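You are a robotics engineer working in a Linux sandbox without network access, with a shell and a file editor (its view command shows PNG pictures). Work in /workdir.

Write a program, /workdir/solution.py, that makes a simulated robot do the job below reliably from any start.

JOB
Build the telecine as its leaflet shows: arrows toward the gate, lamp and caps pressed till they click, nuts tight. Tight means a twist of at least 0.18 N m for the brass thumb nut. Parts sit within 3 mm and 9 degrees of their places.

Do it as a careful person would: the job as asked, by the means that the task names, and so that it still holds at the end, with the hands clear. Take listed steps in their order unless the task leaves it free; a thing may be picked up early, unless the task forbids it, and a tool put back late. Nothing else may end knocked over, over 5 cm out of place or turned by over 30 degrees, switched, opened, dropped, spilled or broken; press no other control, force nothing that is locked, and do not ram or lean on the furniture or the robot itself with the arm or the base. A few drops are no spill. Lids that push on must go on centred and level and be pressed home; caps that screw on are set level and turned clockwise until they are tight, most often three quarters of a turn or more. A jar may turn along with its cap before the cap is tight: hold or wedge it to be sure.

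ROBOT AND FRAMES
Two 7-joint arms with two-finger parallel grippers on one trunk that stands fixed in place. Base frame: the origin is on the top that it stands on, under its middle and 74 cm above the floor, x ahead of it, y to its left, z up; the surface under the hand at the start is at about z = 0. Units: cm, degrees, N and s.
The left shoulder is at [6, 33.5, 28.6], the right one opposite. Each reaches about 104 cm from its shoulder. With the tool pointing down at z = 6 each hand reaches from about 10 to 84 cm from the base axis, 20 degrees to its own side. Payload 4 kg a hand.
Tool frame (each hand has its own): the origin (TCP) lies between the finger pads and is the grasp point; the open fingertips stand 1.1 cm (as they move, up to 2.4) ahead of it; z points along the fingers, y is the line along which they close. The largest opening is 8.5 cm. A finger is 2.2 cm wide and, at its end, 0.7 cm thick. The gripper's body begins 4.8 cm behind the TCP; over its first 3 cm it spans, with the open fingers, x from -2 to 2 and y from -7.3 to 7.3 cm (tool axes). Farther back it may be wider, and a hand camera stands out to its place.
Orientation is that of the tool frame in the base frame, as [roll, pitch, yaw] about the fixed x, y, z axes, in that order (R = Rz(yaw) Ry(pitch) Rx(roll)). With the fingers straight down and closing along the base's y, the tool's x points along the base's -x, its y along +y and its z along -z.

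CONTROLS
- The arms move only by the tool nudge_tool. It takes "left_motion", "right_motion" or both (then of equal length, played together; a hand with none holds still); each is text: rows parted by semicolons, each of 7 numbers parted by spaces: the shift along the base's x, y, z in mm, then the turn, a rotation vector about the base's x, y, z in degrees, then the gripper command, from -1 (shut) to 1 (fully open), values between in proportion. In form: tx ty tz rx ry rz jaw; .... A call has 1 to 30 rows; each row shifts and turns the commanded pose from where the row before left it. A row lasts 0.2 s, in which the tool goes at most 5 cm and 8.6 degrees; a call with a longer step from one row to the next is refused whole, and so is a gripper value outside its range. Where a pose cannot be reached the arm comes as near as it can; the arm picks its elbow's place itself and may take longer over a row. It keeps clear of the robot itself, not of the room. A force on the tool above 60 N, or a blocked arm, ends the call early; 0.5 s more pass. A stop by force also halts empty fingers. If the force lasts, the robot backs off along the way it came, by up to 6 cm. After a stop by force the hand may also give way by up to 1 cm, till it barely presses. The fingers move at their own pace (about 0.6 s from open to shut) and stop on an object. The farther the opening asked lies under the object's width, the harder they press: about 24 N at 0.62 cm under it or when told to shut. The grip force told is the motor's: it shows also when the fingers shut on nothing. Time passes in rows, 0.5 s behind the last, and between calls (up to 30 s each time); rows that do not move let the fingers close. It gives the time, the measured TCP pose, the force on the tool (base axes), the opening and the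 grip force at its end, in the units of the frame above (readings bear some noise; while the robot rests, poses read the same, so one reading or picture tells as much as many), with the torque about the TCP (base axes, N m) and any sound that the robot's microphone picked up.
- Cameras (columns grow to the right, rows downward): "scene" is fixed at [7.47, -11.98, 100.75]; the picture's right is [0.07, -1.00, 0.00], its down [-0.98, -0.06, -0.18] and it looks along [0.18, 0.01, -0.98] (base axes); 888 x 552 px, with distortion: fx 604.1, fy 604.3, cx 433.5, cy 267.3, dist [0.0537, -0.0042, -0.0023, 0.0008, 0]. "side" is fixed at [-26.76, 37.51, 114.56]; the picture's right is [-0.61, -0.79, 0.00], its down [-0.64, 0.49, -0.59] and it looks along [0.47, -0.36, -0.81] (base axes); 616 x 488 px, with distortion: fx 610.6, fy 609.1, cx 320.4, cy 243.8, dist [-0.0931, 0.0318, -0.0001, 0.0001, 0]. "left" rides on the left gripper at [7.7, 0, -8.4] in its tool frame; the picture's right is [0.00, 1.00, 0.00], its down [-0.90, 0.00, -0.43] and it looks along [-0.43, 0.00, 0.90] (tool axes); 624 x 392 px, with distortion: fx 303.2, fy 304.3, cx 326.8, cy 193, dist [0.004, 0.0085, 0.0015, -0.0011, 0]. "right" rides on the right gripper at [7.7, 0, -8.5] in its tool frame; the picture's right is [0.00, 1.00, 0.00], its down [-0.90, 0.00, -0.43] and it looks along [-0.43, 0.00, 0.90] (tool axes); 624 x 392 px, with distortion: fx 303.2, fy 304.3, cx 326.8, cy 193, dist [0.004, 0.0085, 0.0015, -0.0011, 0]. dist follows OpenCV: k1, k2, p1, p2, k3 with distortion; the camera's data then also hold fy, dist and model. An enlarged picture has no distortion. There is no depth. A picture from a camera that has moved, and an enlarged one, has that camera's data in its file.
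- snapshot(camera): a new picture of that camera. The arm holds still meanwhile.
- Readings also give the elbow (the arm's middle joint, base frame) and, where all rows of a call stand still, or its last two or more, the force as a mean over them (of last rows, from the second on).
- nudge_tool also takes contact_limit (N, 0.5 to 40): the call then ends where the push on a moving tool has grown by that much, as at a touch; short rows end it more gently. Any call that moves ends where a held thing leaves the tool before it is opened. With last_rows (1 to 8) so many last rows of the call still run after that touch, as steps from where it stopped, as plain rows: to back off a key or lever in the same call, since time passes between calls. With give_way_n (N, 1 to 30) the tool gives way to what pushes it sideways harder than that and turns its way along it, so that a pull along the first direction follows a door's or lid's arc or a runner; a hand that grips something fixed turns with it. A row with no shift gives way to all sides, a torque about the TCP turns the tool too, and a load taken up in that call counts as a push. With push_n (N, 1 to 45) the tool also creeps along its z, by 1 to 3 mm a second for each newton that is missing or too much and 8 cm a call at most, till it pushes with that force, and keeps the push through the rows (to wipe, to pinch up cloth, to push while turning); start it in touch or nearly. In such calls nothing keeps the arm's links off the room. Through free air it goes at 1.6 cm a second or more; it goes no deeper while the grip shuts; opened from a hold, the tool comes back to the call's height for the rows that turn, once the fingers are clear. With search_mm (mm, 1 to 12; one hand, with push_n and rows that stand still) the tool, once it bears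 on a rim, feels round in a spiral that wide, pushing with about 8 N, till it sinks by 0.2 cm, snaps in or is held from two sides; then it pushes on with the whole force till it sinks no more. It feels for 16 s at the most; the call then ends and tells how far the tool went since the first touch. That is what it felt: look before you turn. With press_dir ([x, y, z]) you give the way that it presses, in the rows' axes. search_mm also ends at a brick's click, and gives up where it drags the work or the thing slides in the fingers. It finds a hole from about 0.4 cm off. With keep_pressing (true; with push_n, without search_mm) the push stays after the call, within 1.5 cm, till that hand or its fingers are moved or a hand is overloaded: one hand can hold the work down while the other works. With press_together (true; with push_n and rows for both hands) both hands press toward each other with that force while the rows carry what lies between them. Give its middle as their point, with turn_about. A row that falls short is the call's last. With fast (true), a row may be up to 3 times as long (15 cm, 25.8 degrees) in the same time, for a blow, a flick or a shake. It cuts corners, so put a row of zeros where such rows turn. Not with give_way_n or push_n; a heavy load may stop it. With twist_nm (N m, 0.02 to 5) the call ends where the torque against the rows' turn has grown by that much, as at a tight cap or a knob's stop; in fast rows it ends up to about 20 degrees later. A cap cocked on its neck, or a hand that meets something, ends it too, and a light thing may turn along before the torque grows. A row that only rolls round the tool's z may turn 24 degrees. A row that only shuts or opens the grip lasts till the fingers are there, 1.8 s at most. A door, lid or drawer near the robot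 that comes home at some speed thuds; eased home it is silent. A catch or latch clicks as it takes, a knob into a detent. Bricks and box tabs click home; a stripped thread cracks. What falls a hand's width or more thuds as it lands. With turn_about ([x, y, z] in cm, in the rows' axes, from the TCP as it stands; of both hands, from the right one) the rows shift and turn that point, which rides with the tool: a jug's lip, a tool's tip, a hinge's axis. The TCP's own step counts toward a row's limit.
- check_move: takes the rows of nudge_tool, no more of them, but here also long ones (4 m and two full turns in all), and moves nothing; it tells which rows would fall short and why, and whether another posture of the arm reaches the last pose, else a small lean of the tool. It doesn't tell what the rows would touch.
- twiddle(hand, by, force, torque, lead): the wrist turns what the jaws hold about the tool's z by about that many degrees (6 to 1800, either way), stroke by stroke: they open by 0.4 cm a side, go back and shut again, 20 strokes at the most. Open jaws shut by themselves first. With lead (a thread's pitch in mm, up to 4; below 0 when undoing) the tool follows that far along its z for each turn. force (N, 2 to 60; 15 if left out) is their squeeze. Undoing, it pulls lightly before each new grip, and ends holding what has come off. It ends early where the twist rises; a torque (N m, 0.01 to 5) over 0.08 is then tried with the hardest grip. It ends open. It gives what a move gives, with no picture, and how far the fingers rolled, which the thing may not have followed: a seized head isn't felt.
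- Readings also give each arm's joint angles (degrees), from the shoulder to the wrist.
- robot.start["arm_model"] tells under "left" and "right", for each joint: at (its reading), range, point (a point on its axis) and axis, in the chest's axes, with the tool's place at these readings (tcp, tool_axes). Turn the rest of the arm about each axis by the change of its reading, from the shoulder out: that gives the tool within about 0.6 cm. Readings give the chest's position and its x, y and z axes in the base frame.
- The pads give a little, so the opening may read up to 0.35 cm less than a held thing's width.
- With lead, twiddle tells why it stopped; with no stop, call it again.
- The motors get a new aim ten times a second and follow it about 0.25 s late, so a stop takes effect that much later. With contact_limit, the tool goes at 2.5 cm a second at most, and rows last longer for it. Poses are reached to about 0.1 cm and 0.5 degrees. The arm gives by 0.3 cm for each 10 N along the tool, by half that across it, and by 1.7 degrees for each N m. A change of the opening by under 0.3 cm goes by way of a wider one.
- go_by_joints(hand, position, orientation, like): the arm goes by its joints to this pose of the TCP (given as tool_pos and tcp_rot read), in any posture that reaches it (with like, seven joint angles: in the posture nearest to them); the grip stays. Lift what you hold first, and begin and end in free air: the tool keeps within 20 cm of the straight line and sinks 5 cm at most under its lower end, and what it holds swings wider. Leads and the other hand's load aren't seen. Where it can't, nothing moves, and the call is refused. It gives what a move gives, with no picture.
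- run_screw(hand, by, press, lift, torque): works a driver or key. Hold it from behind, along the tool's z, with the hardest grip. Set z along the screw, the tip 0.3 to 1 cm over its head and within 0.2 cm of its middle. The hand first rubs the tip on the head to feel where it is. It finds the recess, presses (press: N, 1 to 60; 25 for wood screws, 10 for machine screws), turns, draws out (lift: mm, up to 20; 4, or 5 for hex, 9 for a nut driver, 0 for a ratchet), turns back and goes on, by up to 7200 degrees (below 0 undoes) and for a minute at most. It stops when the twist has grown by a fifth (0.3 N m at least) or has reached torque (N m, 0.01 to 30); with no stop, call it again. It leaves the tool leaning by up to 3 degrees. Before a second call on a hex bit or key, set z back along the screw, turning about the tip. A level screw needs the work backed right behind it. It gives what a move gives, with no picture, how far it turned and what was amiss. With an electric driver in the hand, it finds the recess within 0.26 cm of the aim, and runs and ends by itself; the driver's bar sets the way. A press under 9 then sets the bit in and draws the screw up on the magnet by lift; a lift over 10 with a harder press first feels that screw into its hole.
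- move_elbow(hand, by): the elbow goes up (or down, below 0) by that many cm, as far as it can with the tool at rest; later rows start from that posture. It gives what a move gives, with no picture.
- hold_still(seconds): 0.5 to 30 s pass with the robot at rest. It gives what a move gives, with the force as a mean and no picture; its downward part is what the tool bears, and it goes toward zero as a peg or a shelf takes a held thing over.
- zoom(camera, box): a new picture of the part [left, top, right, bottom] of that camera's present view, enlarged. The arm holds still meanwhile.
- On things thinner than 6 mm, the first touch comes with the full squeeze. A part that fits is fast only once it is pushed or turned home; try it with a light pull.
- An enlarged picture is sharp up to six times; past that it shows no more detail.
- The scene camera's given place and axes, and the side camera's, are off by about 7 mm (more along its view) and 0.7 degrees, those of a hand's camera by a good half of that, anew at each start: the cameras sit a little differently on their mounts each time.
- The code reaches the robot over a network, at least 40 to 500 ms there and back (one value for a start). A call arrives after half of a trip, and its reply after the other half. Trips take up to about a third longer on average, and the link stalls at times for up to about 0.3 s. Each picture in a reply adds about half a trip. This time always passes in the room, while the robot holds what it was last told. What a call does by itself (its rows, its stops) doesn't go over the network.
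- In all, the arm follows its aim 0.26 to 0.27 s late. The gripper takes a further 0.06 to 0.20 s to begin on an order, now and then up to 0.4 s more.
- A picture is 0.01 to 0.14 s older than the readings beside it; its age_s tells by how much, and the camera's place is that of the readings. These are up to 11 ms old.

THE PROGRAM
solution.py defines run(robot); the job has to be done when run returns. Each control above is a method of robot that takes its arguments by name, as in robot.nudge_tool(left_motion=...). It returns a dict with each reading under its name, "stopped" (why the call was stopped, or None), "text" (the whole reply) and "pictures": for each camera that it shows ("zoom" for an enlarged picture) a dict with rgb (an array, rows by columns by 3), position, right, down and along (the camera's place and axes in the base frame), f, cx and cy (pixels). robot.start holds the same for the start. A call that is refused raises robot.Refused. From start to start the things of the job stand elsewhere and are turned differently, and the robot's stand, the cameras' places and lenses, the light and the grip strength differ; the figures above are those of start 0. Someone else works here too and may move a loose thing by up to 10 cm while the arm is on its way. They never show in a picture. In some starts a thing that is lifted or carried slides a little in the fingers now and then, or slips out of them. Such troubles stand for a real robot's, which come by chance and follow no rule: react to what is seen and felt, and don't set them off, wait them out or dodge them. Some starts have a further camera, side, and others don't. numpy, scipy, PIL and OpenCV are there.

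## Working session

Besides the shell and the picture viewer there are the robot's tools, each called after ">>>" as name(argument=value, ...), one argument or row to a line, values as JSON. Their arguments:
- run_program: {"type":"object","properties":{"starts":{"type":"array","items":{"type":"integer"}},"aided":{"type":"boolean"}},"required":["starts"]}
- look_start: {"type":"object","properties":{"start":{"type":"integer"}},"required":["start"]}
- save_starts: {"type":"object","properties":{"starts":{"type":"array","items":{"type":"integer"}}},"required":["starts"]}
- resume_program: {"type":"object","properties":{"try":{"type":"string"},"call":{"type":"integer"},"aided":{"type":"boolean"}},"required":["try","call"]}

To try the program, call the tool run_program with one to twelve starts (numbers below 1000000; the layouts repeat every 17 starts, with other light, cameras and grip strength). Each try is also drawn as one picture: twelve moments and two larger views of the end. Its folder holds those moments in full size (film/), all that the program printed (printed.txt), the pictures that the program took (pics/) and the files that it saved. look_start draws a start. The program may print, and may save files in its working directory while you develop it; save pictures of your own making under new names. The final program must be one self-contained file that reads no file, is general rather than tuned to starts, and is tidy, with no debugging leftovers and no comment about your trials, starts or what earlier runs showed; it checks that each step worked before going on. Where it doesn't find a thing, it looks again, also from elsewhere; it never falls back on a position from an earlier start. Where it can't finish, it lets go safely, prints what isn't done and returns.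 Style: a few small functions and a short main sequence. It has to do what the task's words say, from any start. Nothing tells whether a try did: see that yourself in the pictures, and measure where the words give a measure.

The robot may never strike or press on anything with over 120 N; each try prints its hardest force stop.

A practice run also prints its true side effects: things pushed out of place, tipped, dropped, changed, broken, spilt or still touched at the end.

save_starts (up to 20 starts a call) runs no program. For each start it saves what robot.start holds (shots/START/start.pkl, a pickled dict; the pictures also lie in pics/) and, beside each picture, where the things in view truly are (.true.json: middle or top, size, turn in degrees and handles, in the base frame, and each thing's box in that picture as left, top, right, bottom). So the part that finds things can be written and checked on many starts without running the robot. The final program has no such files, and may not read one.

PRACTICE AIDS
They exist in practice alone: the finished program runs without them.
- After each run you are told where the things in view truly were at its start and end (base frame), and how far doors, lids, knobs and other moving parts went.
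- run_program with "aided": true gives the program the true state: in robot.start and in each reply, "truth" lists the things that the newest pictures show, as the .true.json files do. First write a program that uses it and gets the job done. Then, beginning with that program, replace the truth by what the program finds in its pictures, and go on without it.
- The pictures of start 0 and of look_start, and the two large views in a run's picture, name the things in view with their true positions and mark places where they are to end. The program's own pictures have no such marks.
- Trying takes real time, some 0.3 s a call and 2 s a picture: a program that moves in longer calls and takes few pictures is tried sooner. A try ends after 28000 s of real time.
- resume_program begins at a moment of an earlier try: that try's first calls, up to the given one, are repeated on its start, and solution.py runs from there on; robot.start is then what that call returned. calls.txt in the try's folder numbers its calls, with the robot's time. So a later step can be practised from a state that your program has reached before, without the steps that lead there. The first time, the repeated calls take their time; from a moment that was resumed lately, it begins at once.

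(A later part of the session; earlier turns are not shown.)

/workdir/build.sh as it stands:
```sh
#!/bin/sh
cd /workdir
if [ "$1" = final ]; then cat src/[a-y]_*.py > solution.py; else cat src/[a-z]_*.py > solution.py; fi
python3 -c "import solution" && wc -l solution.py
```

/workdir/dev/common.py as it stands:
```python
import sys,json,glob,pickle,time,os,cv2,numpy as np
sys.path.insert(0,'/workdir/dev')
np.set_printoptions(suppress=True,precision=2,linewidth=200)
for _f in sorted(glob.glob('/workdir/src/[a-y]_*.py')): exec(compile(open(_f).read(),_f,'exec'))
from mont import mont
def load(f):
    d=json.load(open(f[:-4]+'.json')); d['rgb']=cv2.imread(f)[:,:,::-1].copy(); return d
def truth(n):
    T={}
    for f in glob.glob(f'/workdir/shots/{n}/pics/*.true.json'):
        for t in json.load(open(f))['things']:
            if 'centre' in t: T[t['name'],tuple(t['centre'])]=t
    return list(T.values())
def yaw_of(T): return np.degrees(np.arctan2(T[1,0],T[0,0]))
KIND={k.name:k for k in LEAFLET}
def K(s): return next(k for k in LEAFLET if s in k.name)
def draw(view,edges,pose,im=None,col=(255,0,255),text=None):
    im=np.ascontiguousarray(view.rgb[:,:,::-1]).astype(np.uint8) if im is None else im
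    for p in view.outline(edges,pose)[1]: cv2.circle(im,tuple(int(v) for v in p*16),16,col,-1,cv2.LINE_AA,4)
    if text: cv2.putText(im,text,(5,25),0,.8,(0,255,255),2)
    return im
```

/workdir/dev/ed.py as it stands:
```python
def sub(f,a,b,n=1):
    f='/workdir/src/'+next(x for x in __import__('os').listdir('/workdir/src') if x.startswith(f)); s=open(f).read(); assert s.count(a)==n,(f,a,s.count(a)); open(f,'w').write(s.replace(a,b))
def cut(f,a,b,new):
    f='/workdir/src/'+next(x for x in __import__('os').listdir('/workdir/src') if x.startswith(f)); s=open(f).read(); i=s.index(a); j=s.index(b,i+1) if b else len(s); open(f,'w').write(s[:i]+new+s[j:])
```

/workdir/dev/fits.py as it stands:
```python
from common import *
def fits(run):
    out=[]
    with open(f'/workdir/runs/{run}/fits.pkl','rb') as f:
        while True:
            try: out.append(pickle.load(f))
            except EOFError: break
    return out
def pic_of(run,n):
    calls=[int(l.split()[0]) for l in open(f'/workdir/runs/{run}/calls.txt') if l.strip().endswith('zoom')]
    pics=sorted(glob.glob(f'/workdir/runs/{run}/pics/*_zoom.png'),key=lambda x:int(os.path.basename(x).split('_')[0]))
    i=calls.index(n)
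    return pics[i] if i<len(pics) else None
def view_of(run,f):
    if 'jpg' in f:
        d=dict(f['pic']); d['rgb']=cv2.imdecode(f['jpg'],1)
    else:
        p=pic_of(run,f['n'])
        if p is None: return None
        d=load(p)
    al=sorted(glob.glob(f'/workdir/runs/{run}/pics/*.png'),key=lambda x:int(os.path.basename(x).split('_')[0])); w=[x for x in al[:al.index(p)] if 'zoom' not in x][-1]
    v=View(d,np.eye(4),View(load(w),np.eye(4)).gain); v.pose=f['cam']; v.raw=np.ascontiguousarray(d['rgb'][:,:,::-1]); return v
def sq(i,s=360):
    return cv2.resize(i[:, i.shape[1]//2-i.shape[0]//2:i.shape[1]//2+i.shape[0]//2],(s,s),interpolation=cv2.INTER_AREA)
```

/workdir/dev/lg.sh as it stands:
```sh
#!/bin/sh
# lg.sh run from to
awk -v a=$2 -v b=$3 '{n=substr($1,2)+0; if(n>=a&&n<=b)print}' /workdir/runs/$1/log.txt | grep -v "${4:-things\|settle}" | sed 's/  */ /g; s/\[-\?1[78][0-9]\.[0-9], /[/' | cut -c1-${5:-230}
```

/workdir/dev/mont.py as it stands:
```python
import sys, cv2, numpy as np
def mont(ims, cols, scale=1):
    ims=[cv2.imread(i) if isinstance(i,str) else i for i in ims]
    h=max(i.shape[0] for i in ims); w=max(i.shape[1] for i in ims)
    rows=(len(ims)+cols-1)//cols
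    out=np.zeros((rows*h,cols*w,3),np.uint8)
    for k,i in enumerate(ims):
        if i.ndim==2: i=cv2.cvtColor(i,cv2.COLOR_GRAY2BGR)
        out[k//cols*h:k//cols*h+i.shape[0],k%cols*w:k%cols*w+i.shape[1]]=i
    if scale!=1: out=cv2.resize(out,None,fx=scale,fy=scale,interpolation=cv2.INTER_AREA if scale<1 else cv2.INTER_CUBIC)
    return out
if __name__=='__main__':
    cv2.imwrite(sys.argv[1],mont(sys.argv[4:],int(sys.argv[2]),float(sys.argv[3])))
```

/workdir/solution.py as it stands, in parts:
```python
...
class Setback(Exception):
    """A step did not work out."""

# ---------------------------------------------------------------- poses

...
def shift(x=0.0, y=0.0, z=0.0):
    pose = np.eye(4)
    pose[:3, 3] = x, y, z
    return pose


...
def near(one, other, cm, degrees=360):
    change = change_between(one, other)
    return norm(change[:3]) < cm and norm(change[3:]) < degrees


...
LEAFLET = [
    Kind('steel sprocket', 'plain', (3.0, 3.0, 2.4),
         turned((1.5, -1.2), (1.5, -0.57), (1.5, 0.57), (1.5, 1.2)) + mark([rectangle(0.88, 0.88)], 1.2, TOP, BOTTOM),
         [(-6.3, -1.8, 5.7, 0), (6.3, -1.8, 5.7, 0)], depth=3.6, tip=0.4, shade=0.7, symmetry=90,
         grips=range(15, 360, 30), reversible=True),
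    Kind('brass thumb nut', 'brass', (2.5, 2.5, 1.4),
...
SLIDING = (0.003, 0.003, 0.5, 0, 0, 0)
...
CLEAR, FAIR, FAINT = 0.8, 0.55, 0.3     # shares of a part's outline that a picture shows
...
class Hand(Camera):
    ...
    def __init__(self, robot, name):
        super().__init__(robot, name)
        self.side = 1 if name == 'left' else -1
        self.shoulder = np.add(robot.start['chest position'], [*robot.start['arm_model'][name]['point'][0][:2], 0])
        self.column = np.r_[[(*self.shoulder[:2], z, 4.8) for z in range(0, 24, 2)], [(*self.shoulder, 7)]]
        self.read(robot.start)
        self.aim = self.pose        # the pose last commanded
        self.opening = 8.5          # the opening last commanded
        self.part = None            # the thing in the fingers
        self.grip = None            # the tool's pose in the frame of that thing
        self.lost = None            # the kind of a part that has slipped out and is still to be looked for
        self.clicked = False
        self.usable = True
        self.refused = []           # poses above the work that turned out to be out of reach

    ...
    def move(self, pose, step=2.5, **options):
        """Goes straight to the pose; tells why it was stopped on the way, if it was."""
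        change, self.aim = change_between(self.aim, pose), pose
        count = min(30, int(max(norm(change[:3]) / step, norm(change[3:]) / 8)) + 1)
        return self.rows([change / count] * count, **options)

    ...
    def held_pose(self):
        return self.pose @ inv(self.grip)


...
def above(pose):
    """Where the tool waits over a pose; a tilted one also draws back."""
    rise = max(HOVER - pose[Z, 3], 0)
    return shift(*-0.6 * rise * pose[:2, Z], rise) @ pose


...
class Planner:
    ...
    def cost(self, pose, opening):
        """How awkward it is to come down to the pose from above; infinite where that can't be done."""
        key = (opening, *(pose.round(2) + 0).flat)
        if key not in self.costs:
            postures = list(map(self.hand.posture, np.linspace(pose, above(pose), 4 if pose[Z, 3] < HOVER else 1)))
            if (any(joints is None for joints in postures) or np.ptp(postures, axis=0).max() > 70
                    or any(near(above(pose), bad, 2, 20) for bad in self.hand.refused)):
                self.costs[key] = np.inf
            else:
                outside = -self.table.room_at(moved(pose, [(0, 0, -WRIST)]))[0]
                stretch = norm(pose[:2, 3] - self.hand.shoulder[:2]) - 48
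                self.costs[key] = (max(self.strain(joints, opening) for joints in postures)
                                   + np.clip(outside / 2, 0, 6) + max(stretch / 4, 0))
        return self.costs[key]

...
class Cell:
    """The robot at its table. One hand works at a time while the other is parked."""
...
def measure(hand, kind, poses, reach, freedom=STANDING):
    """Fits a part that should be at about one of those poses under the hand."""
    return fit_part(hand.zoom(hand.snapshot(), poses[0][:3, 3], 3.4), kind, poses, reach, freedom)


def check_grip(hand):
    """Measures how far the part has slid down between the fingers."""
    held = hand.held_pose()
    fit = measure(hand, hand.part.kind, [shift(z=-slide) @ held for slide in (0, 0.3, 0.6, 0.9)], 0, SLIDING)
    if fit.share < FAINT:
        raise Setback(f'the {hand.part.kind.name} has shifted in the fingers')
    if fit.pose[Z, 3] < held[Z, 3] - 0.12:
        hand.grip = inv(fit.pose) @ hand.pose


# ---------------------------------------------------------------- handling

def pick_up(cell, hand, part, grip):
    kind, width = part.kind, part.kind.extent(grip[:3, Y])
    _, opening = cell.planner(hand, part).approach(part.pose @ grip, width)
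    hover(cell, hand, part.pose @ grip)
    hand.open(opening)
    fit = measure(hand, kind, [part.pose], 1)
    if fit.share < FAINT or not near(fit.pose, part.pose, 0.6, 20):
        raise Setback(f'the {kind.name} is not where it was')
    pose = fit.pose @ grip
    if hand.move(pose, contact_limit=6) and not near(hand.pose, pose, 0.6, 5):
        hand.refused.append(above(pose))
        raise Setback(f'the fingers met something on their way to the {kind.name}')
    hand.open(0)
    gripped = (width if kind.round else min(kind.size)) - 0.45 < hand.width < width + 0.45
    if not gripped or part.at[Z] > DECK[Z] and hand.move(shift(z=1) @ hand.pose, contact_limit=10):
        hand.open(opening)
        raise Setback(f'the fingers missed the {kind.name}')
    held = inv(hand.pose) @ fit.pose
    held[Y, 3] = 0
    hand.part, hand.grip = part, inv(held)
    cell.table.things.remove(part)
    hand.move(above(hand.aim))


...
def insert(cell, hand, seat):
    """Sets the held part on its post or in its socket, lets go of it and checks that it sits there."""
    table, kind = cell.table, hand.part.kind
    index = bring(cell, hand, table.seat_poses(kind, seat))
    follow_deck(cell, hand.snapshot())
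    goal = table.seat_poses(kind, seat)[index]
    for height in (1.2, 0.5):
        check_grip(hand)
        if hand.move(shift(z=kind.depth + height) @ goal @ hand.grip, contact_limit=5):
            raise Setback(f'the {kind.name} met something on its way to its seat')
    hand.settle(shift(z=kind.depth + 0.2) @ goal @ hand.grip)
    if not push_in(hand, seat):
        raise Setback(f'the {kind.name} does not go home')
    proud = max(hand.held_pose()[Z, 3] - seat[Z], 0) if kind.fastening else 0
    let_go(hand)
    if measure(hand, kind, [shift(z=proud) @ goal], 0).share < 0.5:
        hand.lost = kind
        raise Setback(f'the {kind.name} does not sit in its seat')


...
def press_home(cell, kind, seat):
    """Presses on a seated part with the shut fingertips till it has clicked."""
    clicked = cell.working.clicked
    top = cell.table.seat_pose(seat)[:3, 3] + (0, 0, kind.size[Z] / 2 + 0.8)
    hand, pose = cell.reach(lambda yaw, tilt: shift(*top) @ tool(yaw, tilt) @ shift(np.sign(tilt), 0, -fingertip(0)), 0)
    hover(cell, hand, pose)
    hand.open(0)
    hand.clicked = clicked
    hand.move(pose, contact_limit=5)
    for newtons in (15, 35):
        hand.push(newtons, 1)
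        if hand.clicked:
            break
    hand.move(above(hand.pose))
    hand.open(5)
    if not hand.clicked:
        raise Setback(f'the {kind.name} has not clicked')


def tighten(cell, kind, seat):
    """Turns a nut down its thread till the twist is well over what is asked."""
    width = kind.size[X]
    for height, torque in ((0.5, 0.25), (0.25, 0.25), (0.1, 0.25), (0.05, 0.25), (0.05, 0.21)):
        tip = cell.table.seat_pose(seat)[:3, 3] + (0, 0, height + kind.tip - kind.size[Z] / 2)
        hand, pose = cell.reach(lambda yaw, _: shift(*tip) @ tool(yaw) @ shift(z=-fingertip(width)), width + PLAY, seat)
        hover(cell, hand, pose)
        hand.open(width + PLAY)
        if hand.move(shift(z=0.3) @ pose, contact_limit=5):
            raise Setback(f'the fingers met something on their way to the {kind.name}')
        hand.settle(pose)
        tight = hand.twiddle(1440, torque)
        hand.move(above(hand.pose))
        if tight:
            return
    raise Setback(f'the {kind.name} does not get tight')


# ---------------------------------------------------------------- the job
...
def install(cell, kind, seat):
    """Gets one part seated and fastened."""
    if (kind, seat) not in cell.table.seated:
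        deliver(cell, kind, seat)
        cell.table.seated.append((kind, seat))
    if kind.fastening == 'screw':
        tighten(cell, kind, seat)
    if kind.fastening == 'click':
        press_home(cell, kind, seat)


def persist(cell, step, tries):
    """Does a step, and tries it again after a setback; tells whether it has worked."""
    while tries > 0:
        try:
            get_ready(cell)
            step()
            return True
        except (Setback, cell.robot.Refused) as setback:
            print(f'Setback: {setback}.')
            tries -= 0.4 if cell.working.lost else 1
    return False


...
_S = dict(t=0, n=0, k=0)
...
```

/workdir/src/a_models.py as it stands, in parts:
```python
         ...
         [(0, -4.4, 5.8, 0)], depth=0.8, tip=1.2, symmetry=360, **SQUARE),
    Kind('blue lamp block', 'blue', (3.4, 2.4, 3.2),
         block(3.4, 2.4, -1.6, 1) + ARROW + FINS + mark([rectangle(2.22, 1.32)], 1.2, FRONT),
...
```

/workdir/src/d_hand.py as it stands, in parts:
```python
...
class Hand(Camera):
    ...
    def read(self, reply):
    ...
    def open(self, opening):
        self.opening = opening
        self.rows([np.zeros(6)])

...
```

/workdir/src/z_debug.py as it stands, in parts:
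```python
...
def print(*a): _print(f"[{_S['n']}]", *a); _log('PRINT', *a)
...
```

```bash
cd /workdir; for r in runs/01[567]*; do awk '/PLAN blue/{p=1} /DONE blue/{p=0} p&&/push_in\/push|press_home\/push|fit insert/' $r/log.txt | head -4 | sed 's/  */ /g; s/\[-\?1[78][0-9]\.[0-9], /[/; s/blue lamp block//; s/ w .*\(heard\)/ \1/; s/ up .*//' | cut -d' ' -f3- | tr '\n' '|' | cut -c1-330; echo; done; cd dev; cat > tmp.py <<'EOF'
from fits import *
run='017_start16'; ims=[]
for f in fits(run):
    if f['n'] in (319,327,330,340):
        v=view_of(run,f); print(f['n'],[ (t['centre'],t.get('yaw'),t['tilt']) for t in f['truth'] if t['name'] in('blue lamp block','telecine base')], yaw_of(f['pose']))
        ims+= [sq(draw(v,KIND[f['kind']].edges,f['pose'],v.raw.copy()),450)]
cv2.imwrite('/tmp/a.png',mont(ims[:4],4))
EOF
python3 tmp.py
```

```text
. l push_in/push [35.9, -3.06, 8.44] [0.1, 0.2] F [-2.1, 2.2, 5.9] w 3.41 23.9 |. l push_in/push [35.81, -2.97, 7.79] [0.2, 0.1] F [0.5, 0.3, 0.5] heard: snap stopped in row 4 (left hand): it sank and bears again, or is held from two sides; the commanded pose is now the measured one|. l push_in/push [35.81, -2.97, 7.78] [0.2, 0.

. r push_in/push [35.94, -2.98, 7.65] [0.1, 0.1] F [-1.2, -1.6, 6.9] heard: snap|fit insert  19.8 0.75 [35.92 -3.01 5.81] y89.7 t0.0|. r press_home/push [35.88, -2.97, 9.81] [0.0, 0.1] F [-3.6, -1.7, 14.8] w 0.0 19.2 |


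. l push_in/push [23.24, 0.01, 7.93] [-0.4, -172.7] F [0.8, -2.7, 6.9] heard: snap|fit insert  33.8 0.80 [23.04 0.06 5.8 ] y97.2 t0.0|. l press_home/push [23.06, -0.07, 9.79] [-0.1, -165.2] F [-1.7, 3.6, 14.7] w 0.0 19.6 |

. r push_in/push [35.84, -13.02, 7.78] [0.1, 179.9] F [-1.2, -1.0, 7.3] heard: snap|fit insert  38.6 0.84 [ 35.83 -13.05 5.82] y90.1 t0.0|. r press_home/push [35.91, -13.05, 9.8] [0.1, 150.0] F [-2.3, -1.5, 14.5] w 0.02 11.0 |

. r push_in/push [30.77, -4.58, 7.73] [-0.1, -94.0] F [-0.4, -3.2, 4.8] heard: snap|fit insert  38.5 0.85 [30.8 -4.63 5.82] y176.0 t0.0|. r press_home/push [30.8, -4.65, 9.8] [0.0, -60.0] F [-2.8, -2.3, 14.5] w 0.0 15.7 |

. l push_in/push [35.8, -17.59, 7.91] [10.0, -0.1] F [0.1, 2.6, 6.2] heard: snap|fit insert  26.6 0.83 [ 35.49 -17.65 5.8 ] y89.9 t0.0|. r press_home/push [35.53, -17.64, 9.8] [-0.1, -60.1] F [-3.4, -1.8, 16.5] w 0.02 14.8 |

. r push_in/push [31.77, -16.55, 7.59] [0.2, -1.1] F [-1.7, -2.4, 5.5] heard: snap|fit insert  37.6 0.84 [ 31.78 -16.54 5.85] y-91.3 t0.0|. r press_home/push [31.7, -16.41, 9.8] [0.1, -0.1] F [-3.2, -1.5, 17.2] w 0.0 21.4 |

. r push_in/push [36.2, -21.47, 8.1] [0.2, 4.1] F [-0.7, 0.8, 5.7] heard: snap|fit insert  2.1 0.62 [ 36.13 -21.44 6.14] y93.9 t0.0|. r press_home/push [35.89, -21.58, 9.8] [0.0, -0.1] F [-2.7, -1.1, 15.4] w 0.0 17.9 |

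. r push_in/push [37.14, -43.18, 7.7] [0.0, -92.2] F [-2.3, -1.2, 5.2] heard: snap|fit insert  21.2 0.78 [ 37.13 -43.19 5.8 ] y-2.1 t0.0|. r press_home/push [37.25, -43.19, 9.8] [-0.1, -90.1] F [-2.1, 0.0, 14.8] w 0.0 19.9 |

. r push_in/push [24.61, 1.72, 7.76] [0.2, -2.3] F [0.0, -1.7, 7.6] heard: snap|fit insert  22.0 0.77 [24.6 1.72 5.83] y87.9 t0.0|. r press_home/push [24.62, 1.67, 9.79] [0.1, -0.2] F [-0.8, -3.0, 14.0] w 0.04 16.1 |


. r push_in/push [20.38, -3.78, 7.74] [0.0, 179.8] F [-0.7, -2.2, 8.4] heard: snap|fit insert  36.6 0.83 [20.26 -3.78 5.8 ] y90.0 t0.0|. r press_home/push [20.33, -3.81, 9.8] [0.0, 179.8] F [-2.1, -2.5, 13.1] w 0.0 29.8 |


. r push_in/push [20.82, -51.39, 7.75] [0.0, -110.6] F [-5.2, -2.1, 9.1] heard: snap|fit insert  37.0 0.83 [ 20.88 -51.46 5.8 ] y159.1 t0.0|. r press_home/push [20.85, -51.37, 9.81] [0.0, -104.9] F [-1.3, 1.2, 14.9] w 0.0 23.4 |

. l push_in/push [35.83, -3.08, 8.58] [-0.1, -179.8] F [-1.0, 2.5, 5.2] w 3.41 37.8 |. l push_in/push [35.74, -3.03, 7.86] [-0.1, -179.7] F [-0.4, -0.3, 0.1] heard: snap stopped in row 4 (left hand): it sank and bears again, or is held from two sides; the commanded pose is now the measured one|. l push_in/push [35.74, -3.03, 7.8

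. r push_in/push [25.48, -13.17, 7.69] [-0.2, 2.4] F [-0.3, -1.2, 6.0] heard: snap|fit insert  38.9 0.84 [ 25.43 -13.14 5.83] y-87.6 t0.0|. r press_home/push [25.42, -13.05, 9.8] [-0.1, -0.2] F [-1.2, -1.8, 14.7] w 0.02 23.4 |

. l push_in/push [35.77, -3.14, 8.58] [0.1, 179.8] F [-0.8, 1.6, 6.1] w 3.39 32.4 |fit insert  -7.4 0.55 [35.79 -3.11 6.1 ] y90.1 t0.0|. l press_home/push [35.89, -3.11, 9.84] [0.6, -165.1] F [0.2, 3.3, 14.2] w 0.0 25.7 |. l press_home/push [36.45, -3.1, 9.73] [1.6, -164.8] F [2.5, 7.7, 35.3] w 0.0 22.7 |


. r push_in/push [36.02, -21.46, 7.93] [-10.4, 4.4] F [-0.5, -1.1, 7.0] heard: snap|fit insert  20.2 0.76 [ 36.12 -21.41 5.81] y94.1 t0.0|. r press_home/push [36.25, -21.36, 9.8] [0.0, -14.9] F [-1.3, -0.2, 14.8] w 0.0 11.9 |

. r push_in/push [37.11, -43.21, 7.71] [-0.1, -91.7] F [-0.2, 0.1, 7.9] heard: snap|fit insert  20.8 0.78 [ 37.13 -43.3 5.84] y-1.4 t0.0|. r press_home/push [37.06, -43.29, 9.82] [0.0, -89.9] F [-2.7, 1.6, 14.0] w 0.0 22.1 |

. r push_in/push [24.49, 1.71, 8.05] [-0.3, -2.5] F [-2.7, -0.8, 5.5] heard: snap|fit insert  18.0 0.74 [24.68 1.68 5.8 ] y87.7 t0.0|. r press_home/push [24.61, 1.75, 9.8] [0.1, -0.2] F [-2.0, -3.6, 14.8] w 0.02 30.9 |

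319 [([31.4, -3.0, 4.1], -90.0, 0), ([20.7, -20.7, 1.6], 142.0, 0)] -38.128339980782144
327 [([31.4, -3.0, 4.1], -90.0, 0), ([35.6, -3.0, 13.0], -90.0, 0)] 90.37165958264096
330 [([31.4, -3.0, 4.1], -90.0, 0), ([35.6, -3.0, 8.3], -90.0, 0)] 89.87165991007355
340 [([31.4, -3.0, 4.1], -90.0, 0), ([36.5, -3.0, 6.1], -90.0, 47)] 90.12058967342355
```

View /tmp/a.png

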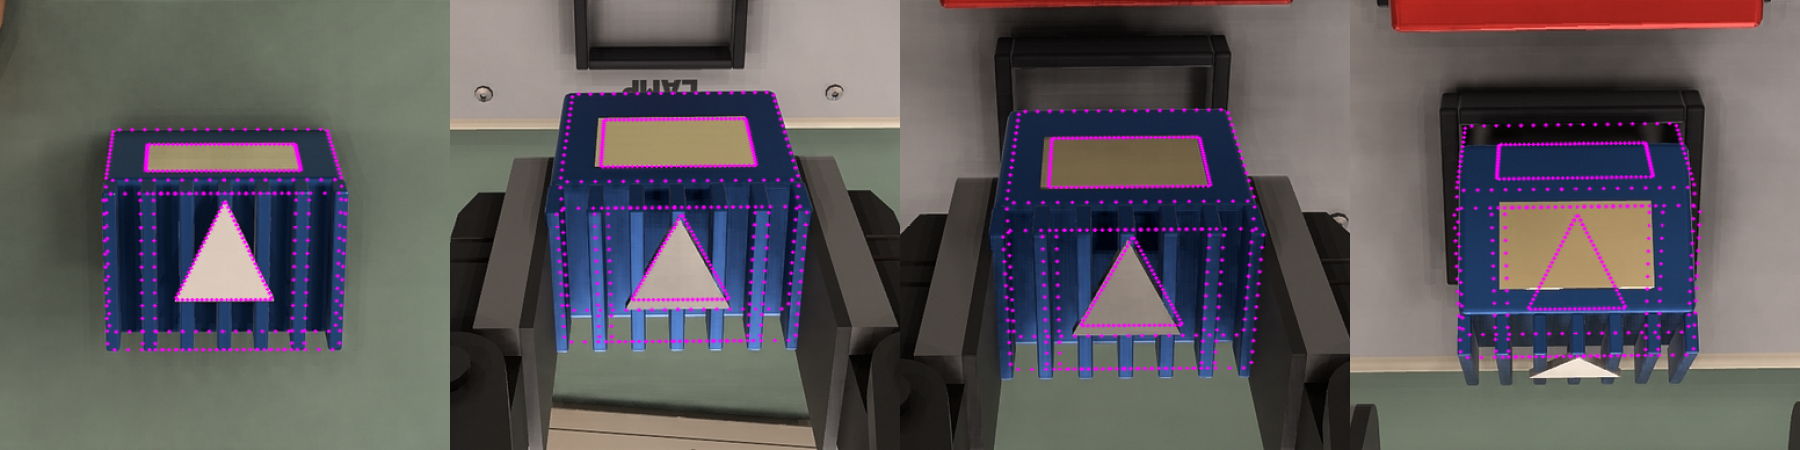

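```bash
cd /workdir/dev; cat > tmp.py <<'EOF'
from fits import *
import re,collections
S=collections.defaultdict(list)
for run in sorted(os.listdir('/workdir/runs')):
    if run[:3] not in ('015','016','017'): continue
    F=fits(run); L=open(f'/workdir/runs/{run}/log.txt').read().split('\n')
    hand={}; h=None
    cal=[]
    for l in L:
        m=re.match(r'\[(\d+) \d+\] +\. ([lr]) ',l)
        if m: h=m[2]
        m=re.match(r'\[(\d+) ',l)
        if m: hand[int(m[1])]=h
        m=re.search(r'deck ([345]) \[(.*?)\].* (0\.\d\d) \[(.*)\]',l)
        if m: cal.append((h,m[1],np.array(m[2].split(),float)[:2],m[3],np.array(m[4].split(),float)))
    for h,n,at,sh,fx in cal:
        def err(who):
            E=[]
            for f in F:
                if f['who']==who and hand[f['n']]==h:
                    T=[t['centre'] for t in f['truth'] if t['name']==f['kind'] and 'centre' in t]
                    if T:
                        e=min((f['pose'][:3,3]-t for t in T),key=norm); r=f['cam'][:3,0]; fw=np.cross([0,0,1],r); E.append((e@fw,e@r,e[2]))
            return np.array(E).reshape(-1,3)
        p,g=err('pick_up'),err('check_grip')
        if len(g): print(run,h,n,sh,fx,'pick',p.mean(0)[:2],'grip',np.median(g,0),'dz range',g[:,2].min().round(2),g[:,2].max().round(2))
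    for f in F:
        if f['who']=='insert': S[f['kind']].append((round(f['share'],2),round(f['merit'])))
for k,v in S.items(): print(k,[(float(a),b) for a,b in sorted(v)[:6]])
EOF
python3 tmp.py
```

```text
015_start11 r 5 0.79 [-0.13  0.02  0.25  0.11 -0.14 -0.06] pick [ 0.02 -0.03] grip [ 0.01  0.04 -0.03] dz range -0.18 0.02
015_start11 l 5 0.82 [-0.01  0.48 -0.02  0.32  0.2  -0.17] pick [0.04 0.03] grip [0.05 0.01 0.01] dz range -0.21 0.1
015_start13 r 5 0.79 [ 0.03  0.02  0.4   0.22 -0.11  0.15] pick [ 0.02 -0.  ] grip [ 0.    0.02 -0.  ] dz range -0.06 0.05
015_start13 l 5 0.78 [-0.12 -0.31 -0.18 -0.49 -0.11 -0.05] pick [-0.01 -0.  ] grip [ 0.01  0.   -0.03] dz range -0.14 -0.01
015_start3 r 5 0.87 [-0.19  0.12 -0.67  0.47 -0.13  0.06] pick [-0.03 -0.01] grip [ 0.04 -0.01 -0.  ] dz range -0.13 0.07
015_start3 l 5 0.68 [ 0.01 -0.12 -0.19 -0.09 -0.14 -0.2 ] pick [ 0.03 -0.  ] grip [-0.01  0.   -0.1 ] dz range -0.17 -0.07
015_start9 l 5 0.80 [ 0.29 -0.26 -0.22 -0.04  0.2  -0.27] pick [ 0.03 -0.03] grip [0.   0.01 0.01] dz range -0.16 0.16
015_start9 r 5 0.80 [-0.31 -0.41  0.63  0.01  0.03 -0.4 ] pick [-0.03 -0.04] grip [-0.  0.  0.] dz range -0.08 0.01
016_start102 r 5 0.74 [-0.33  0.27  0.52 -0.19  0.18  0.03] pick [ 0.04 -0.03] grip [ 0.01 -0.01 -0.03] dz range -0.13 0.1
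016_start102 l 5 0.53 [-0.17 -0.08  0.44  0.07  0.24 -0.22] pick [ 0.15 -0.08] grip [ 0.14  0.   -0.08] dz range -0.11 0.02
016_start103 r 5 0.83 [-0.21  0.1  -0.12 -0.62 -0.11  0.  ] pick [ 0.05 -0.01] grip [0.05 0.01 0.  ] dz range -0.04 0.05
016_start103 l 5 0.81 [-0.07 -0.13 -0.23 -0.03 -0.66  0.2 ] pick [0.06 0.01] grip [ 0.06  0.02 -0.08] dz range -0.12 0.04
016_start104 r 5 0.72 [-0.18  0.2  -0.22 -0.11 -0.24 -0.24] pick [0.02 0.01] grip [ 0.04  0.01 -0.04] dz range -0.11 0.04
016_start104 l 5 0.64 [ 0.26 -0.07  0.97  0.33 -0.34  0.  ] pick [0.07 0.08] grip [ 0.08 -0.01 -0.08] dz range -0.19 0.06
016_start105 r 5 0.86 [ 0.22  0.09 -0.82 -0.07 -0.05  0.17] pick [ 0.01 -0.03] grip [ 0.04 -0.    0.01] dz range -0.09 0.09
016_start105 l 5 0.60 [ 0.2   0.12  0.64 -0.02 -0.36 -0.59] pick [0.04 0.03] grip [ 0.06  0.03 -0.03] dz range -0.09 0.05
016_start106 r 5 0.74 [ 0.03 -0.3   0.39 -0.5  -0.22  0.06] pick [0.03 0.01] grip [ 0.04 -0.01  0.01] dz range -0.16 0.08
016_start106 l 5 0.49 [ 0.33  0.48 -0.56  0.07  0.61 -0.32] pick [ 0.09 -0.1 ] grip [ 0.03  0.   -0.07] dz range -0.09 -0.04
016_start107 r 5 0.86 [-0.12  0.16 -0.24  0.13  0.17 -0.12] pick [ 0.01 -0.02] grip [-0.    0.   -0.01] dz range -0.1 0.07
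016_start108 r 5 0.82 [-0.09 -0.02  0.02 -0.23  0.39 -0.46] pick [0.04 0.01] grip [ 0.02  0.   -0.  ] dz range -0.09 0.08
016_start108 l 5 0.76 [ 0.05 -0.13 -0.75 -0.06  0.02  0.14] pick [ 0.02 -0.03] grip [ 0.03  0.   -0.04] dz range -0.17 0.13
016_start109 l 5 0.85 [-0.05  0.4  -0.04  0.2   0.06 -0.07] pick [-0.08  0.  ] grip [-0.08  0.03  0.01] dz range -0.11 0.08
016_start109 r 5 0.75 [ 0.65  0.22  0.62 -0.26 -0.08  0.1 ] pick [ 0.03 -0.04] grip [ 0.03 -0.01  0.02] dz range -0.05 0.05
016_start110 l 5 0.80 [-0.14 -0.02  0.17 -0.54 -0.26 -0.  ] pick [0.03 0.06] grip [ 0.01 -0.01 -0.09] dz range -0.25 0.05
016_start110 r 5 0.82 [-0.35  0.06  0.61  0.07  0.22  0.11] pick [-0.01  0.02] grip [-0.01 -0.02  0.07] dz range 0.04 0.11
016_start112 r 5 0.84 [ 0.04 -0.06 -0.54 -0.12 -0.41  0.01] pick [-0.04  0.02] grip [ 0.05  0.05 -0.02] dz range -0.05 0.02
016_start114 r 5 0.81 [-0.19  0.13 -0.18  0.2   0.15 -0.32] pick [ 0.05 -0.02] grip [ 0.06  0.01 -0.02] dz range -0.09 0.09
016_start118 r 5 0.80 [ 0.15 -0.49  0.2   0.37 -0.2   0.06] pick [ 0.02 -0.  ] grip [ 0.03 -0.   -0.01] dz range -0.11 0.07
016_start118 l 5 0.77 [-0.01 -0.43 -0.81  0.06 -0.31 -0.35] pick [0.05 0.03] grip [ 0.02  0.02 -0.06] dz range -0.16 0.16
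017_start10 r 5 0.86 [ 0.08 -0.13  0.05 -0.2   0.11  0.19] pick [ 0.03 -0.  ] grip [0.02 0.01 0.01] dz range -0.07 0.11
017_start10 l 5 0.71 [ 0.02 -0.11 -0.21  0.01  0.41 -0.04] pick [-0.1  -0.06] grip [-0.04 -0.03  0.  ] dz range -0.05 0.05
017_start16 r 5 0.79 [ 0.33  0.16  0.04 -0.12 -0.56 -0.37] pick [0.03 0.02] grip [ 0.01 -0.01 -0.02] dz range -0.09 0.08
017_start16 l 5 0.76 [-0.43 -0.18  0.    0.47 -0.45  0.4 ] pick [-0.06  0.01] grip [-0.13  0.02 -0.08] dz range -0.5 0.04
017_start20 r 5 0.86 [-0.25  0.15 -0.09 -0.25 -0.35 -0.37] pick [-0.   -0.01] grip [ 0.03 -0.    0.01] dz range -0.1 0.05
017_start20 l 5 0.61 [ 0.09 -0.52  0.54 -0.04  0.48 -0.03] pick [0.02 0.  ] grip [-0.07 -0.01 -0.15] dz range -0.15 -0.15
017_start4 r 5 0.73 [ 0.16 -0.08  0.19  0.12 -0.12  0.33] pick [ 0.02 -0.02] grip [ 0.01 -0.01 -0.06] dz range -0.18 0.09
017_start4 l 5 0.49 [ 0.33 -0.31 -0.38  0.23 -0.21  0.27] pick [0.06 0.08] grip [ 0.08 -0.01  0.03] dz range -0.05 0.13
017_start5 r 5 0.85 [-0.13  0.3  -0.68  0.3  -0.1  -0.04] pick [0.02 0.02] grip [ 0.02  0.01 -0.03] dz range -0.2 0.11
017_start6 r 5 0.82 [-0.08 -0.06  0.04 -0.42 -0.09  0.44] pick [ 0.05 -0.03] grip [ 0.02  0.01 -0.05] dz range -0.24 0.01
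017_start6 l 5 0.65 [-0.12 -0.15 -0.6  -0.13 -0.19  0.09] pick [-0.01  0.01] grip [-0.03 -0.01  0.04] dz range -0.05 0.1
steel sprocket [(0.66, 3), (0.67, 3), (0.68, 4), (0.7, 6), (0.72, 4), (0.72, 6)]
brass thumb nut [(0.95, 13), (0.95, 13), (0.95, 13), (0.96, 13), (0.96, 13), (0.96, 13)]
red film gate [(0.88, 10), (0.9, 10), (0.9, 10), (0.9, 10), (0.91, 10), (0.91, 10)]
green lens block [(0.96, 22), (0.96, 22), (0.96, 22), (0.96, 30), (0.96, 30), (0.97, 22)]
blue lamp block [(0.55, -7), (0.62, 2), (0.73, 17), (0.74, 18), (0.75, 20), (0.76, 20)]
orange cleaning roller [(0.92, 26), (0.92, 28), (0.93, 29), (0.93, 29), (0.94, 27), (0.94, 29)]
black roller cap [(0.88, 7), (0.92, 7), (0.92, 8), (0.92, 8), (0.93, 7), (0.94, 8)]
white guide roller [(0.69, 6), (0.7, 5), (0.7, 5), (0.71, 7), (0.73, 7), (0.74, 7)]
```

```bash
cd /workdir && cat > dev/tmp.py <<'EOF'
exec(open('/workdir/dev/ed.py').read())
cut('f','def check_grip(hand):','# ------','''def check_grip(hand):
    """Measures how far the part has slid down between the fingers."""
    before = hand.pose @ hand.seen
    fit = measure(hand, hand.part.kind, [shift(z=-slide) @ before for slide in (0, 0.3, 0.6, 0.9)], 0, SLIDING)
    if fit.share < FAINT:
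        raise Setback(f'the {hand.part.kind.name} has shifted in the fingers')
    if (slide := before[Z, 3] - fit.pose[Z, 3]) > 0.12:
        hand.grip, hand.seen = shift(z=slide) @ hand.grip, inv(hand.pose) @ fit.pose


''')
sub('f','''    hand.part, hand.grip = part, inv(held)
''','''    hand.part, hand.grip = part, inv(held)
    hand.seen = inv(hand.pose) @ measure(hand, kind, [hand.held_pose()], 0.3).pose
''')
sub('d','''        self.lost = None ''','''        self.seen = None            # that thing's pose in the tool's frame as the camera has seen it
        self.lost = None ''')
sub('f','@ goal], 0).share < 0.5:','@ goal], 0).merit < 0:')
sub('f','''with the shut fingertips till it has clicked."""''','''with the shut fingertips; tells whether it has clicked."""''')
sub('f','''    if not hand.clicked:
        raise Setback(f'the {kind.name} has not clicked')
''','''    return hand.clicked
''')
sub('f','''"""Turns a nut down its thread till the twist is well over what is asked."""''','''"""Turns a nut down its thread; tells whether the twist has got well over what is asked."""''')
sub('f','''        if hand.move(shift(z=0.3) @ pose, contact_limit=5):
            raise Setback(f'the fingers met something on their way to the {kind.name}')
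''','''        if hand.move(shift(z=0.3) @ pose, contact_limit=5):
            break
''')
sub('f','''            return
    raise Setback(f'the {kind.name} does not get tight')
''','''            return True
    return False
''')
cut('f',"    if kind.fastening == 'screw':",'def persist','''    if kind.fastening and not {'screw': tighten, 'click': press_home}[kind.fastening](cell, kind, seat):
        cell.table.seated.pop()
        cell.working.lost = kind
        raise Setback(f'the {kind.name} is not fast')


''')
sub('f',"tries -= 0.4 if cell.working.lost else 1","tries -= setback.weight if isinstance(setback, Setback) else 1") if 0 else None
sub('e','near(above(pose), bad, 2, 20)','near(above(pose), bad, 2, 12)')
EOF
python3 dev/tmp.py; cat > dev/x_resume.py <<'EOF'

_install = install
def install(cell, kind, seat):
    order = [(k, s) for k in LEAFLET for s in k.seats]
    if not cell.table.seated: cell.table.seated = order[:SKIP]
    i = order.index((kind, seat))
    if SKIP <= i < UPTO: _install(cell, kind, seat)
_plan = Cell.plan
def _plan2(c, part, seat):
    t = c.table
    _pickle.dump(dict(bare=t.bare, room=t.room, deck=t.deck, things=[(x.colour, x.pose, x.width, x.length, x.kind and x.kind.name) for x in t.things]), open(f"table{_S['n']}.pkl", 'wb'))
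    return _plan(c, part, seat)
Cell.plan = _plan2
EOF
./build.sh; (echo "SKIP,UPTO=6,7"; cat dev/x_resume.py) >> solution.py; grep -n 'DONE green' runs/017_start20/log.txt; sed -n 330,336p runs/017_start20/calls.txt
```

```text
1452 solution.py
314:[327 804] DONE green lens block (0, -4.4, 5.8, 0)
330 810.1 s go_by_joints
331 810.2 s snapshot
332 810.5 s snapshot
333 811.7 s go_by_joints
334 811.8 s snapshot
335 815.6 s go_by_joints
336 819.5 s go_by_joints
```

>>> resume_program(
  try="017_start20",
  call=333,
  aided=true,
)

```text
start 20: the program ran to its end; ended at 950 s after 90 calls; force stops 0; side effects: none; picture: runs/018_start20/film.png
truly, at the start (base frame, cm): telecine base middle [36.1, -16.6, 4.1], turned 89.0 degrees; white guide roller middle [24.6, 19.6, 1.2], turned -130.0 degrees; orange cleaning roller middle [24.5, -43.8, 1.2], turned 43.0 degrees; steel sprocket middle [20.4, 6.4, 1.2], turned 15.0 degrees; white guide roller middle [14.3, 15.6, 1.2], turned -48.0 degrees; orange cleaning roller middle [17.5, -21.1, 1.2], turned -5.0 degrees; steel sprocket middle [19.0, 1.0, 1.2], turned -100.0 degrees; red film gate middle [48.2, -2.7, 2.0], turned 108.0 degrees; green lens block middle [18.8, -46.7, 1.6], turned -5.0 degrees; black roller cap middle [35.3, -33.2, 0.8], turned 8.0 degrees; brass thumb nut middle [11.9, -9.6, 0.7], turned 52.0 degrees; black roller cap middle [20.8, -29.0, 0.8], turned 45.0 degrees; brass thumb nut middle [48.2, 10.8, 0.7], turned -137.0 degrees; telecine leaflet middle [62.9, -13.6, 13.3], turned -91.0 degrees; black trackball ring middle [42.0, 29.5, 0.9], turned 90.0 degrees; white trackball ring middle [33.0, 29.5, 0.9], turned 90.0 degrees
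truly, at the end (base frame, cm): telecine base middle [36.1, -16.6, 4.1], turned 89.0 degrees; white guide roller middle [24.6, 19.6, 1.2], turned -130.0 degrees; orange cleaning roller middle [24.5, -43.8, 1.2], turned 43.0 degrees; steel sprocket middle [38.0, -10.4, 5.7], turned -2.0 degrees; white guide roller middle [14.3, 15.6, 1.2], turned -48.0 degrees; orange cleaning roller middle [17.5, -21.1, 1.2], turned -5.0 degrees; steel sprocket middle [37.8, -22.9, 5.7], turned 179.0 degrees; red film gate middle [36.1, -16.6, 6.2], turned 89.0 degrees; green lens block middle [40.6, -16.8, 5.8], turned 88.0 degrees; black roller cap middle [35.3, -33.2, 0.8], turned 8.0 degrees; brass thumb nut middle [37.8, -23.0, 7.6], turned -28.0 degrees; black roller cap middle [20.8, -29.0, 0.8], turned 45.0 degrees; brass thumb nut middle [38.1, -10.4, 7.6], turned -164.0 degrees; blue lamp block middle [31.7, -16.5, 5.8], turned 89.0 degrees; tripod pan bar middle [23.1, -81.1, 37.6], turned to 0.0 degrees (shut -30.0, open 30.0); tripod pan base middle [25.0, -85.0, 32.0], turned to 0.0 degrees (shut -90.0, open 90.0)
truly, parts that move: tripod pan bar turns from -30 (shut) to 30 (open) degrees: 0 at the start, 0 to 0 on the way, 0 at the end; tripod pan base turns from -90 (shut) to 90 (open) degrees: 0 at the start, 0 to 0 on the way, 0 at the end
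[27] Setback: the right hand does not reach down there.
[90] The telecine is built.
[90] END t 949.9 wall 203 cpu 24
```

```bash
cd /workdir && dev/lg.sh 018_start20 25 90 'things\|best_of\|settle' 200; cat > dev/tmp.py <<'EOF'
exec(open('/workdir/dev/common.py').read())
d=pickle.load(open(sorted(glob.glob('/workdir/runs/018_start20/table*.pkl'))[0],'rb'))
im=np.zeros((*d['bare'].shape,3),np.uint8); im[d['bare']]=(90,140,90); im[abs(d['room'])<.3]=(0,0,255)
im=im.transpose(1,0,2)[::-1,::-1]
cv2.imwrite('/tmp/a.png',cv2.resize(im,None,fx=2,fy=2,interpolation=0))
EOF
python3 dev/tmp.py
```

```text
[25 851] fit identify blue lamp block 24.1 0.79 [ 5.89 -43.54 1.6 ] y5.2 t0.0 up [0. 0. 1.]
[25 851] SEEN blue lamp block [ 5.6 -43.31 1.4 ] -> [ 5.89 -43.54 1.6 ] y5.2 t0.0 [0. 0. 1.] 24.1 0.79 TRUE ([5.9, -43.5, 1.6], -174.0, 0)
[25 851] PLAN blue lamp block right [ 7.17 -43.42 3.56] y5.2 t-50.0 -> [23. 3.5 1.6] y-15.0 t0.0
[26 860] . r swing/swing [12.38, -42.97, 14.98] [50.1, 5.2] F [-0.3, 0.6, -0.6] w 5.01 0.1 q[-15. 31. 0. 132. 16. 67. 7.]
[27 860] CHECK right hand would fall short: row 4, 5, 6 (row 4: the arm would meet the robot's body; short by 0.4 cm and 0.0 degrees; no clear posture reaches the last pose from here; it does with the
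[27 860] PRINT Setback: the right hand does not reach down there.
[29 863] . r swing/swing [8.28, -44.88, 15.01] [19.9, -30.0] F [0.8, 0.3, -0.5] w 5.01 0.0 q[-54. 5. 4. 142. 11. 51. 19.]
[31 864] . r close_look/open [8.29, -44.87, 15.01] [19.9, -29.9] F [0.1, 0.2, -1.5] w 5.01 0.1 
[33 864] fit identify blue lamp block 25.1 0.80 [ 5.96 -43.52 1.6 ] y6.3 t0.0 up [0. 0. 1.]
[33 864] SEEN blue lamp block [ 5.63 -43.33 1.4 ] -> [ 5.96 -43.52 1.6 ] y6.3 t0.0 [0. 0. 1.] 25.1 0.80 TRUE ([5.9, -43.5, 1.6], -174.0, 0)
[33 864] PLAN blue lamp block right [ 7.18 -43.71 3.53] y-8.7 t-50.0 -> [23. 3.5 1.6] y0.0 t0.0
[34 872] . r swing/swing [12.44, -44.51, 15.03] [49.9, -8.9] F [0.2, -0.1, -0.6] w 5.01 0.0 q[-27. 32. 0. 127. 15. 70. 7.]
[36 873] . r pick_up/open [12.41, -44.5, 15.02] [49.9, -8.9] F [0.1, 0.5, 0.3] w 4.29 0.0 
[38 873] fit pick_up blue lamp block 32.2 0.89 [ 5.93 -43.51 1.6 ] y6.2 t0.0 up [0. 0. 1.] d [-0.03 0.01 0. 0. 0. -0.12]
[39 880] . r pick_up/move [7.04, -43.65, 3.62] [49.9, -9.0] F [1.3, -0.4, -0.9] w 4.29 0.0 
[40 881] . r pick_up/open [7.03, -43.65, 3.6] [50.0, -9.1] F [-0.1, -0.4, 0.7] w 2.39 36.3 
[42 881] fit pick_up blue lamp block 9.4 0.96 [ 5.57 -43.67 1.6 ] y1.7 t-0.0 up [-0. 0. 1.] d [-0.36 -0.18 0. -0. -0. -4.51]
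[43 886] . r pick_up/move [12.47, -44.6, 14.94] [49.9, -8.6] F [-0.1, -0.6, -0.8] w 2.39 35.6 
[44 890] . r swing/swing [29.07, 1.91, 15.04] [50.2, -15.4] F [0.3, -0.1, 0.0] w 2.39 35.8 q[ 31. 48. -1. 85. -34. 86. -33.]
[46 895] . r put_down/move [24.09, 3.19, 3.94] [50.2, -15.4] F [0.1, -0.1, -0.4] w 2.39 35.4 
[47 898] . r put_down/push [24.09, 3.2, 3.59] [50.2, -15.4] F [0.5, -0.7, 2.6] w 2.39 35.8 
[48 899] . r let_go/open [24.1, 3.21, 3.47] [50.2, -15.4] F [-1.2, -0.4, -0.8] w 3.19 0.1 
[49 900] . r lift/move [24.21, 3.14, 5.89] [50.1, -15.4] F [-0.4, 0.2, 0.3] w 3.19 0.1 
[50 901] . r lift/move [28.19, 2.08, 14.87] [50.0, -15.4] F [0.2, 0.0, 0.3] w 3.19 0.0 
[52 904] . r swing/swing [23.0, 3.51, 15.01] [0.0, 29.9] F [-0.3, 0.1, -1.2] w 3.19 0.0 q[ 64. 24. -1. 108. 1. 48. -36.]
[54 906] . r close_look/open [22.99, 3.49, 15.0] [0.1, 30.0] F [0.6, -0.6, 0.2] w 5.0 0.0 
[56 906] fit identify blue lamp block 33.6 0.83 [22.73 3.64 1.6 ] y-15.3 t0.0 up [0. 0. 1.]
[56 906] SEEN blue lamp block [22.47 3.46 1.4 ] -> [22.73 3.64 1.6 ] y-15.3 t0.0 [0. 0. 1.] 33.6 0.83 TRUE ([22.7, 3.6, 1.6], 165.0, 0)
[56 906] PLAN blue lamp block right [22.73 3.64 3.49] y74.7 t0.0 -> None
[57 910] . r swing/swing [22.74, 3.62, 15.0] [0.1, 74.8] F [-0.4, -0.1, -0.2] w 5.0 0.1 q[ 64. 24. -2. 108. 1. 48. 8.]
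[59 911] . r pick_up/open [22.74, 3.62, 15.0] [0.1, 74.7] F [-0.2, -0.6, 0.3] w 4.48 0.1 
[61 911] fit pick_up blue lamp block 34.6 0.82 [22.75 3.64 1.6 ] y-15.1 t0.0 up [0. 0. 1.] d [ 0.02 -0. 0. 0. 0. 0.22]
[62 917] . r pick_up/move [22.73, 3.66, 3.41] [0.1, 74.7] F [-0.2, 0.7, 0.3] w 4.48 0.1 
[63 918] . r pick_up/open [22.73, 3.66, 3.41] [0.1, 74.7] F [0.5, -0.2, 0.2] w 3.39 36.6 
[65 918] fit pick_up blue lamp block 34.1 0.81 [22.7 3.65 1.6 ] y-15.3 t0.0 up [0. 0. 1.] d [-0.03 0. -0. 0. -0. -0.26]
[66 921] . r pick_up/move [22.77, 3.5, 15.11] [0.1, 74.7] F [-0.1, -0.4, -0.7] w 3.39 37.2 
[67 924] . r swing/swing [31.73, -16.48, 15.02] [0.0, -1.4] F [-0.4, -0.1, -0.6] w 3.39 36.8 q[ 33. 13. 1. 125. -0. 41. -33.]
[69 924] deck 1 [ 36.11 -16.57 0. ] y88.7 t0.0 0.68 
[71 924] fit check_grip blue lamp block 36.5 0.82 [ 31.71 -16.45 13.2 ] y-91.4 t-0.2 up [-0. 0. 1.] d [-0. 0. -0.01 0. 0. 0. ]
[72 927] . r insert/move [31.71, -16.47, 9.59] [0.0, -1.3] F [1.5, 0.0, -0.3] w 3.39 36.5 
[74 927] fit check_grip blue lamp block 37.4 0.82 [ 31.7 -16.44 7.71] y-91.3 t-0.2 up [-0. 0. 1.] d [ 0. 0. -0.07 0. 0. 0. ]
[75 928] . r insert/move [31.79, -16.48, 8.91] [0.0, -1.3] F [-0.6, 0.9, -1.1] w 3.39 36.7 
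[77 932] . r push_in/push [31.79, -16.51, 7.65] [0.0, -1.3] F [-1.5, 0.4, 6.0] w 3.39 36.9 heard: snap
[78 934] . r let_go/open [31.79, -16.51, 7.65] [0.0, -1.3] F [-0.8, 0.0, 0.4] w 4.22 0.0 
[79 935] . r lift/move [31.82, -16.5, 9.88] [-0.1, -1.3] F [0.3, 0.2, -0.3] w 4.22 0.1 
[80 936] . r lift/move [31.85, -16.64, 14.77] [-0.1, -1.3] F [0.7, -0.1, 0.1] w 4.22 0.1 
[82 936] fit insert blue lamp block 37.5 0.84 [ 31.76 -16.48 5.84] y-91.3 t0.0 up [0. 0. 1.] d [ 0.06 -0.01 0. 0. 0. -0.03]
[83 937] . r swing/swing [31.69, -16.49, 14.99] [0.0, -0.3] F [-0.1, -0.4, 0.0] w 4.22 0.0 q[ 33. 13. 1. 125. -0. 41. -33.]
[85 939] . r press_home/open [31.65, -16.49, 14.99] [-0.1, -0.2] F [-0.8, -0.2, -0.3] w 0.0 28.8 
[86 941] . r press_home/move [31.69, -16.52, 10.53] [0.0, -0.2] F [0.1, 0.7, -0.5] w 0.0 28.8 
[87 944] . r press_home/push [31.73, -16.47, 9.8] [-0.1, -0.2] F [-1.4, -1.2, 15.6] w 0.0 26.6 
[88 945] . r press_home/move [31.77, -16.62, 14.5] [-0.1, -0.2] F [0.5, 0.7, -0.3] w 0.0 28.6 
[89 946] . r press_home/open [31.76, -16.63, 14.45] [-0.1, -0.2] F [-0.6, -0.2, -0.5] w 5.07 0.0 
[89 946] DONE blue lamp block (0, 4.4, 5.8, 180)
[90 950] . r swing/swing [34.94, -46.51, 45.0] [0.1, -114.9] F [-1.3, 0.1, -0.1] w 5.07 0.0 q[-17. 1. 9. 80. -0. 99. -89.]
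[90 950] PRINT The telecine is built.
[90 950] PRINT END t 949.9 wall 203 cpu 24
```

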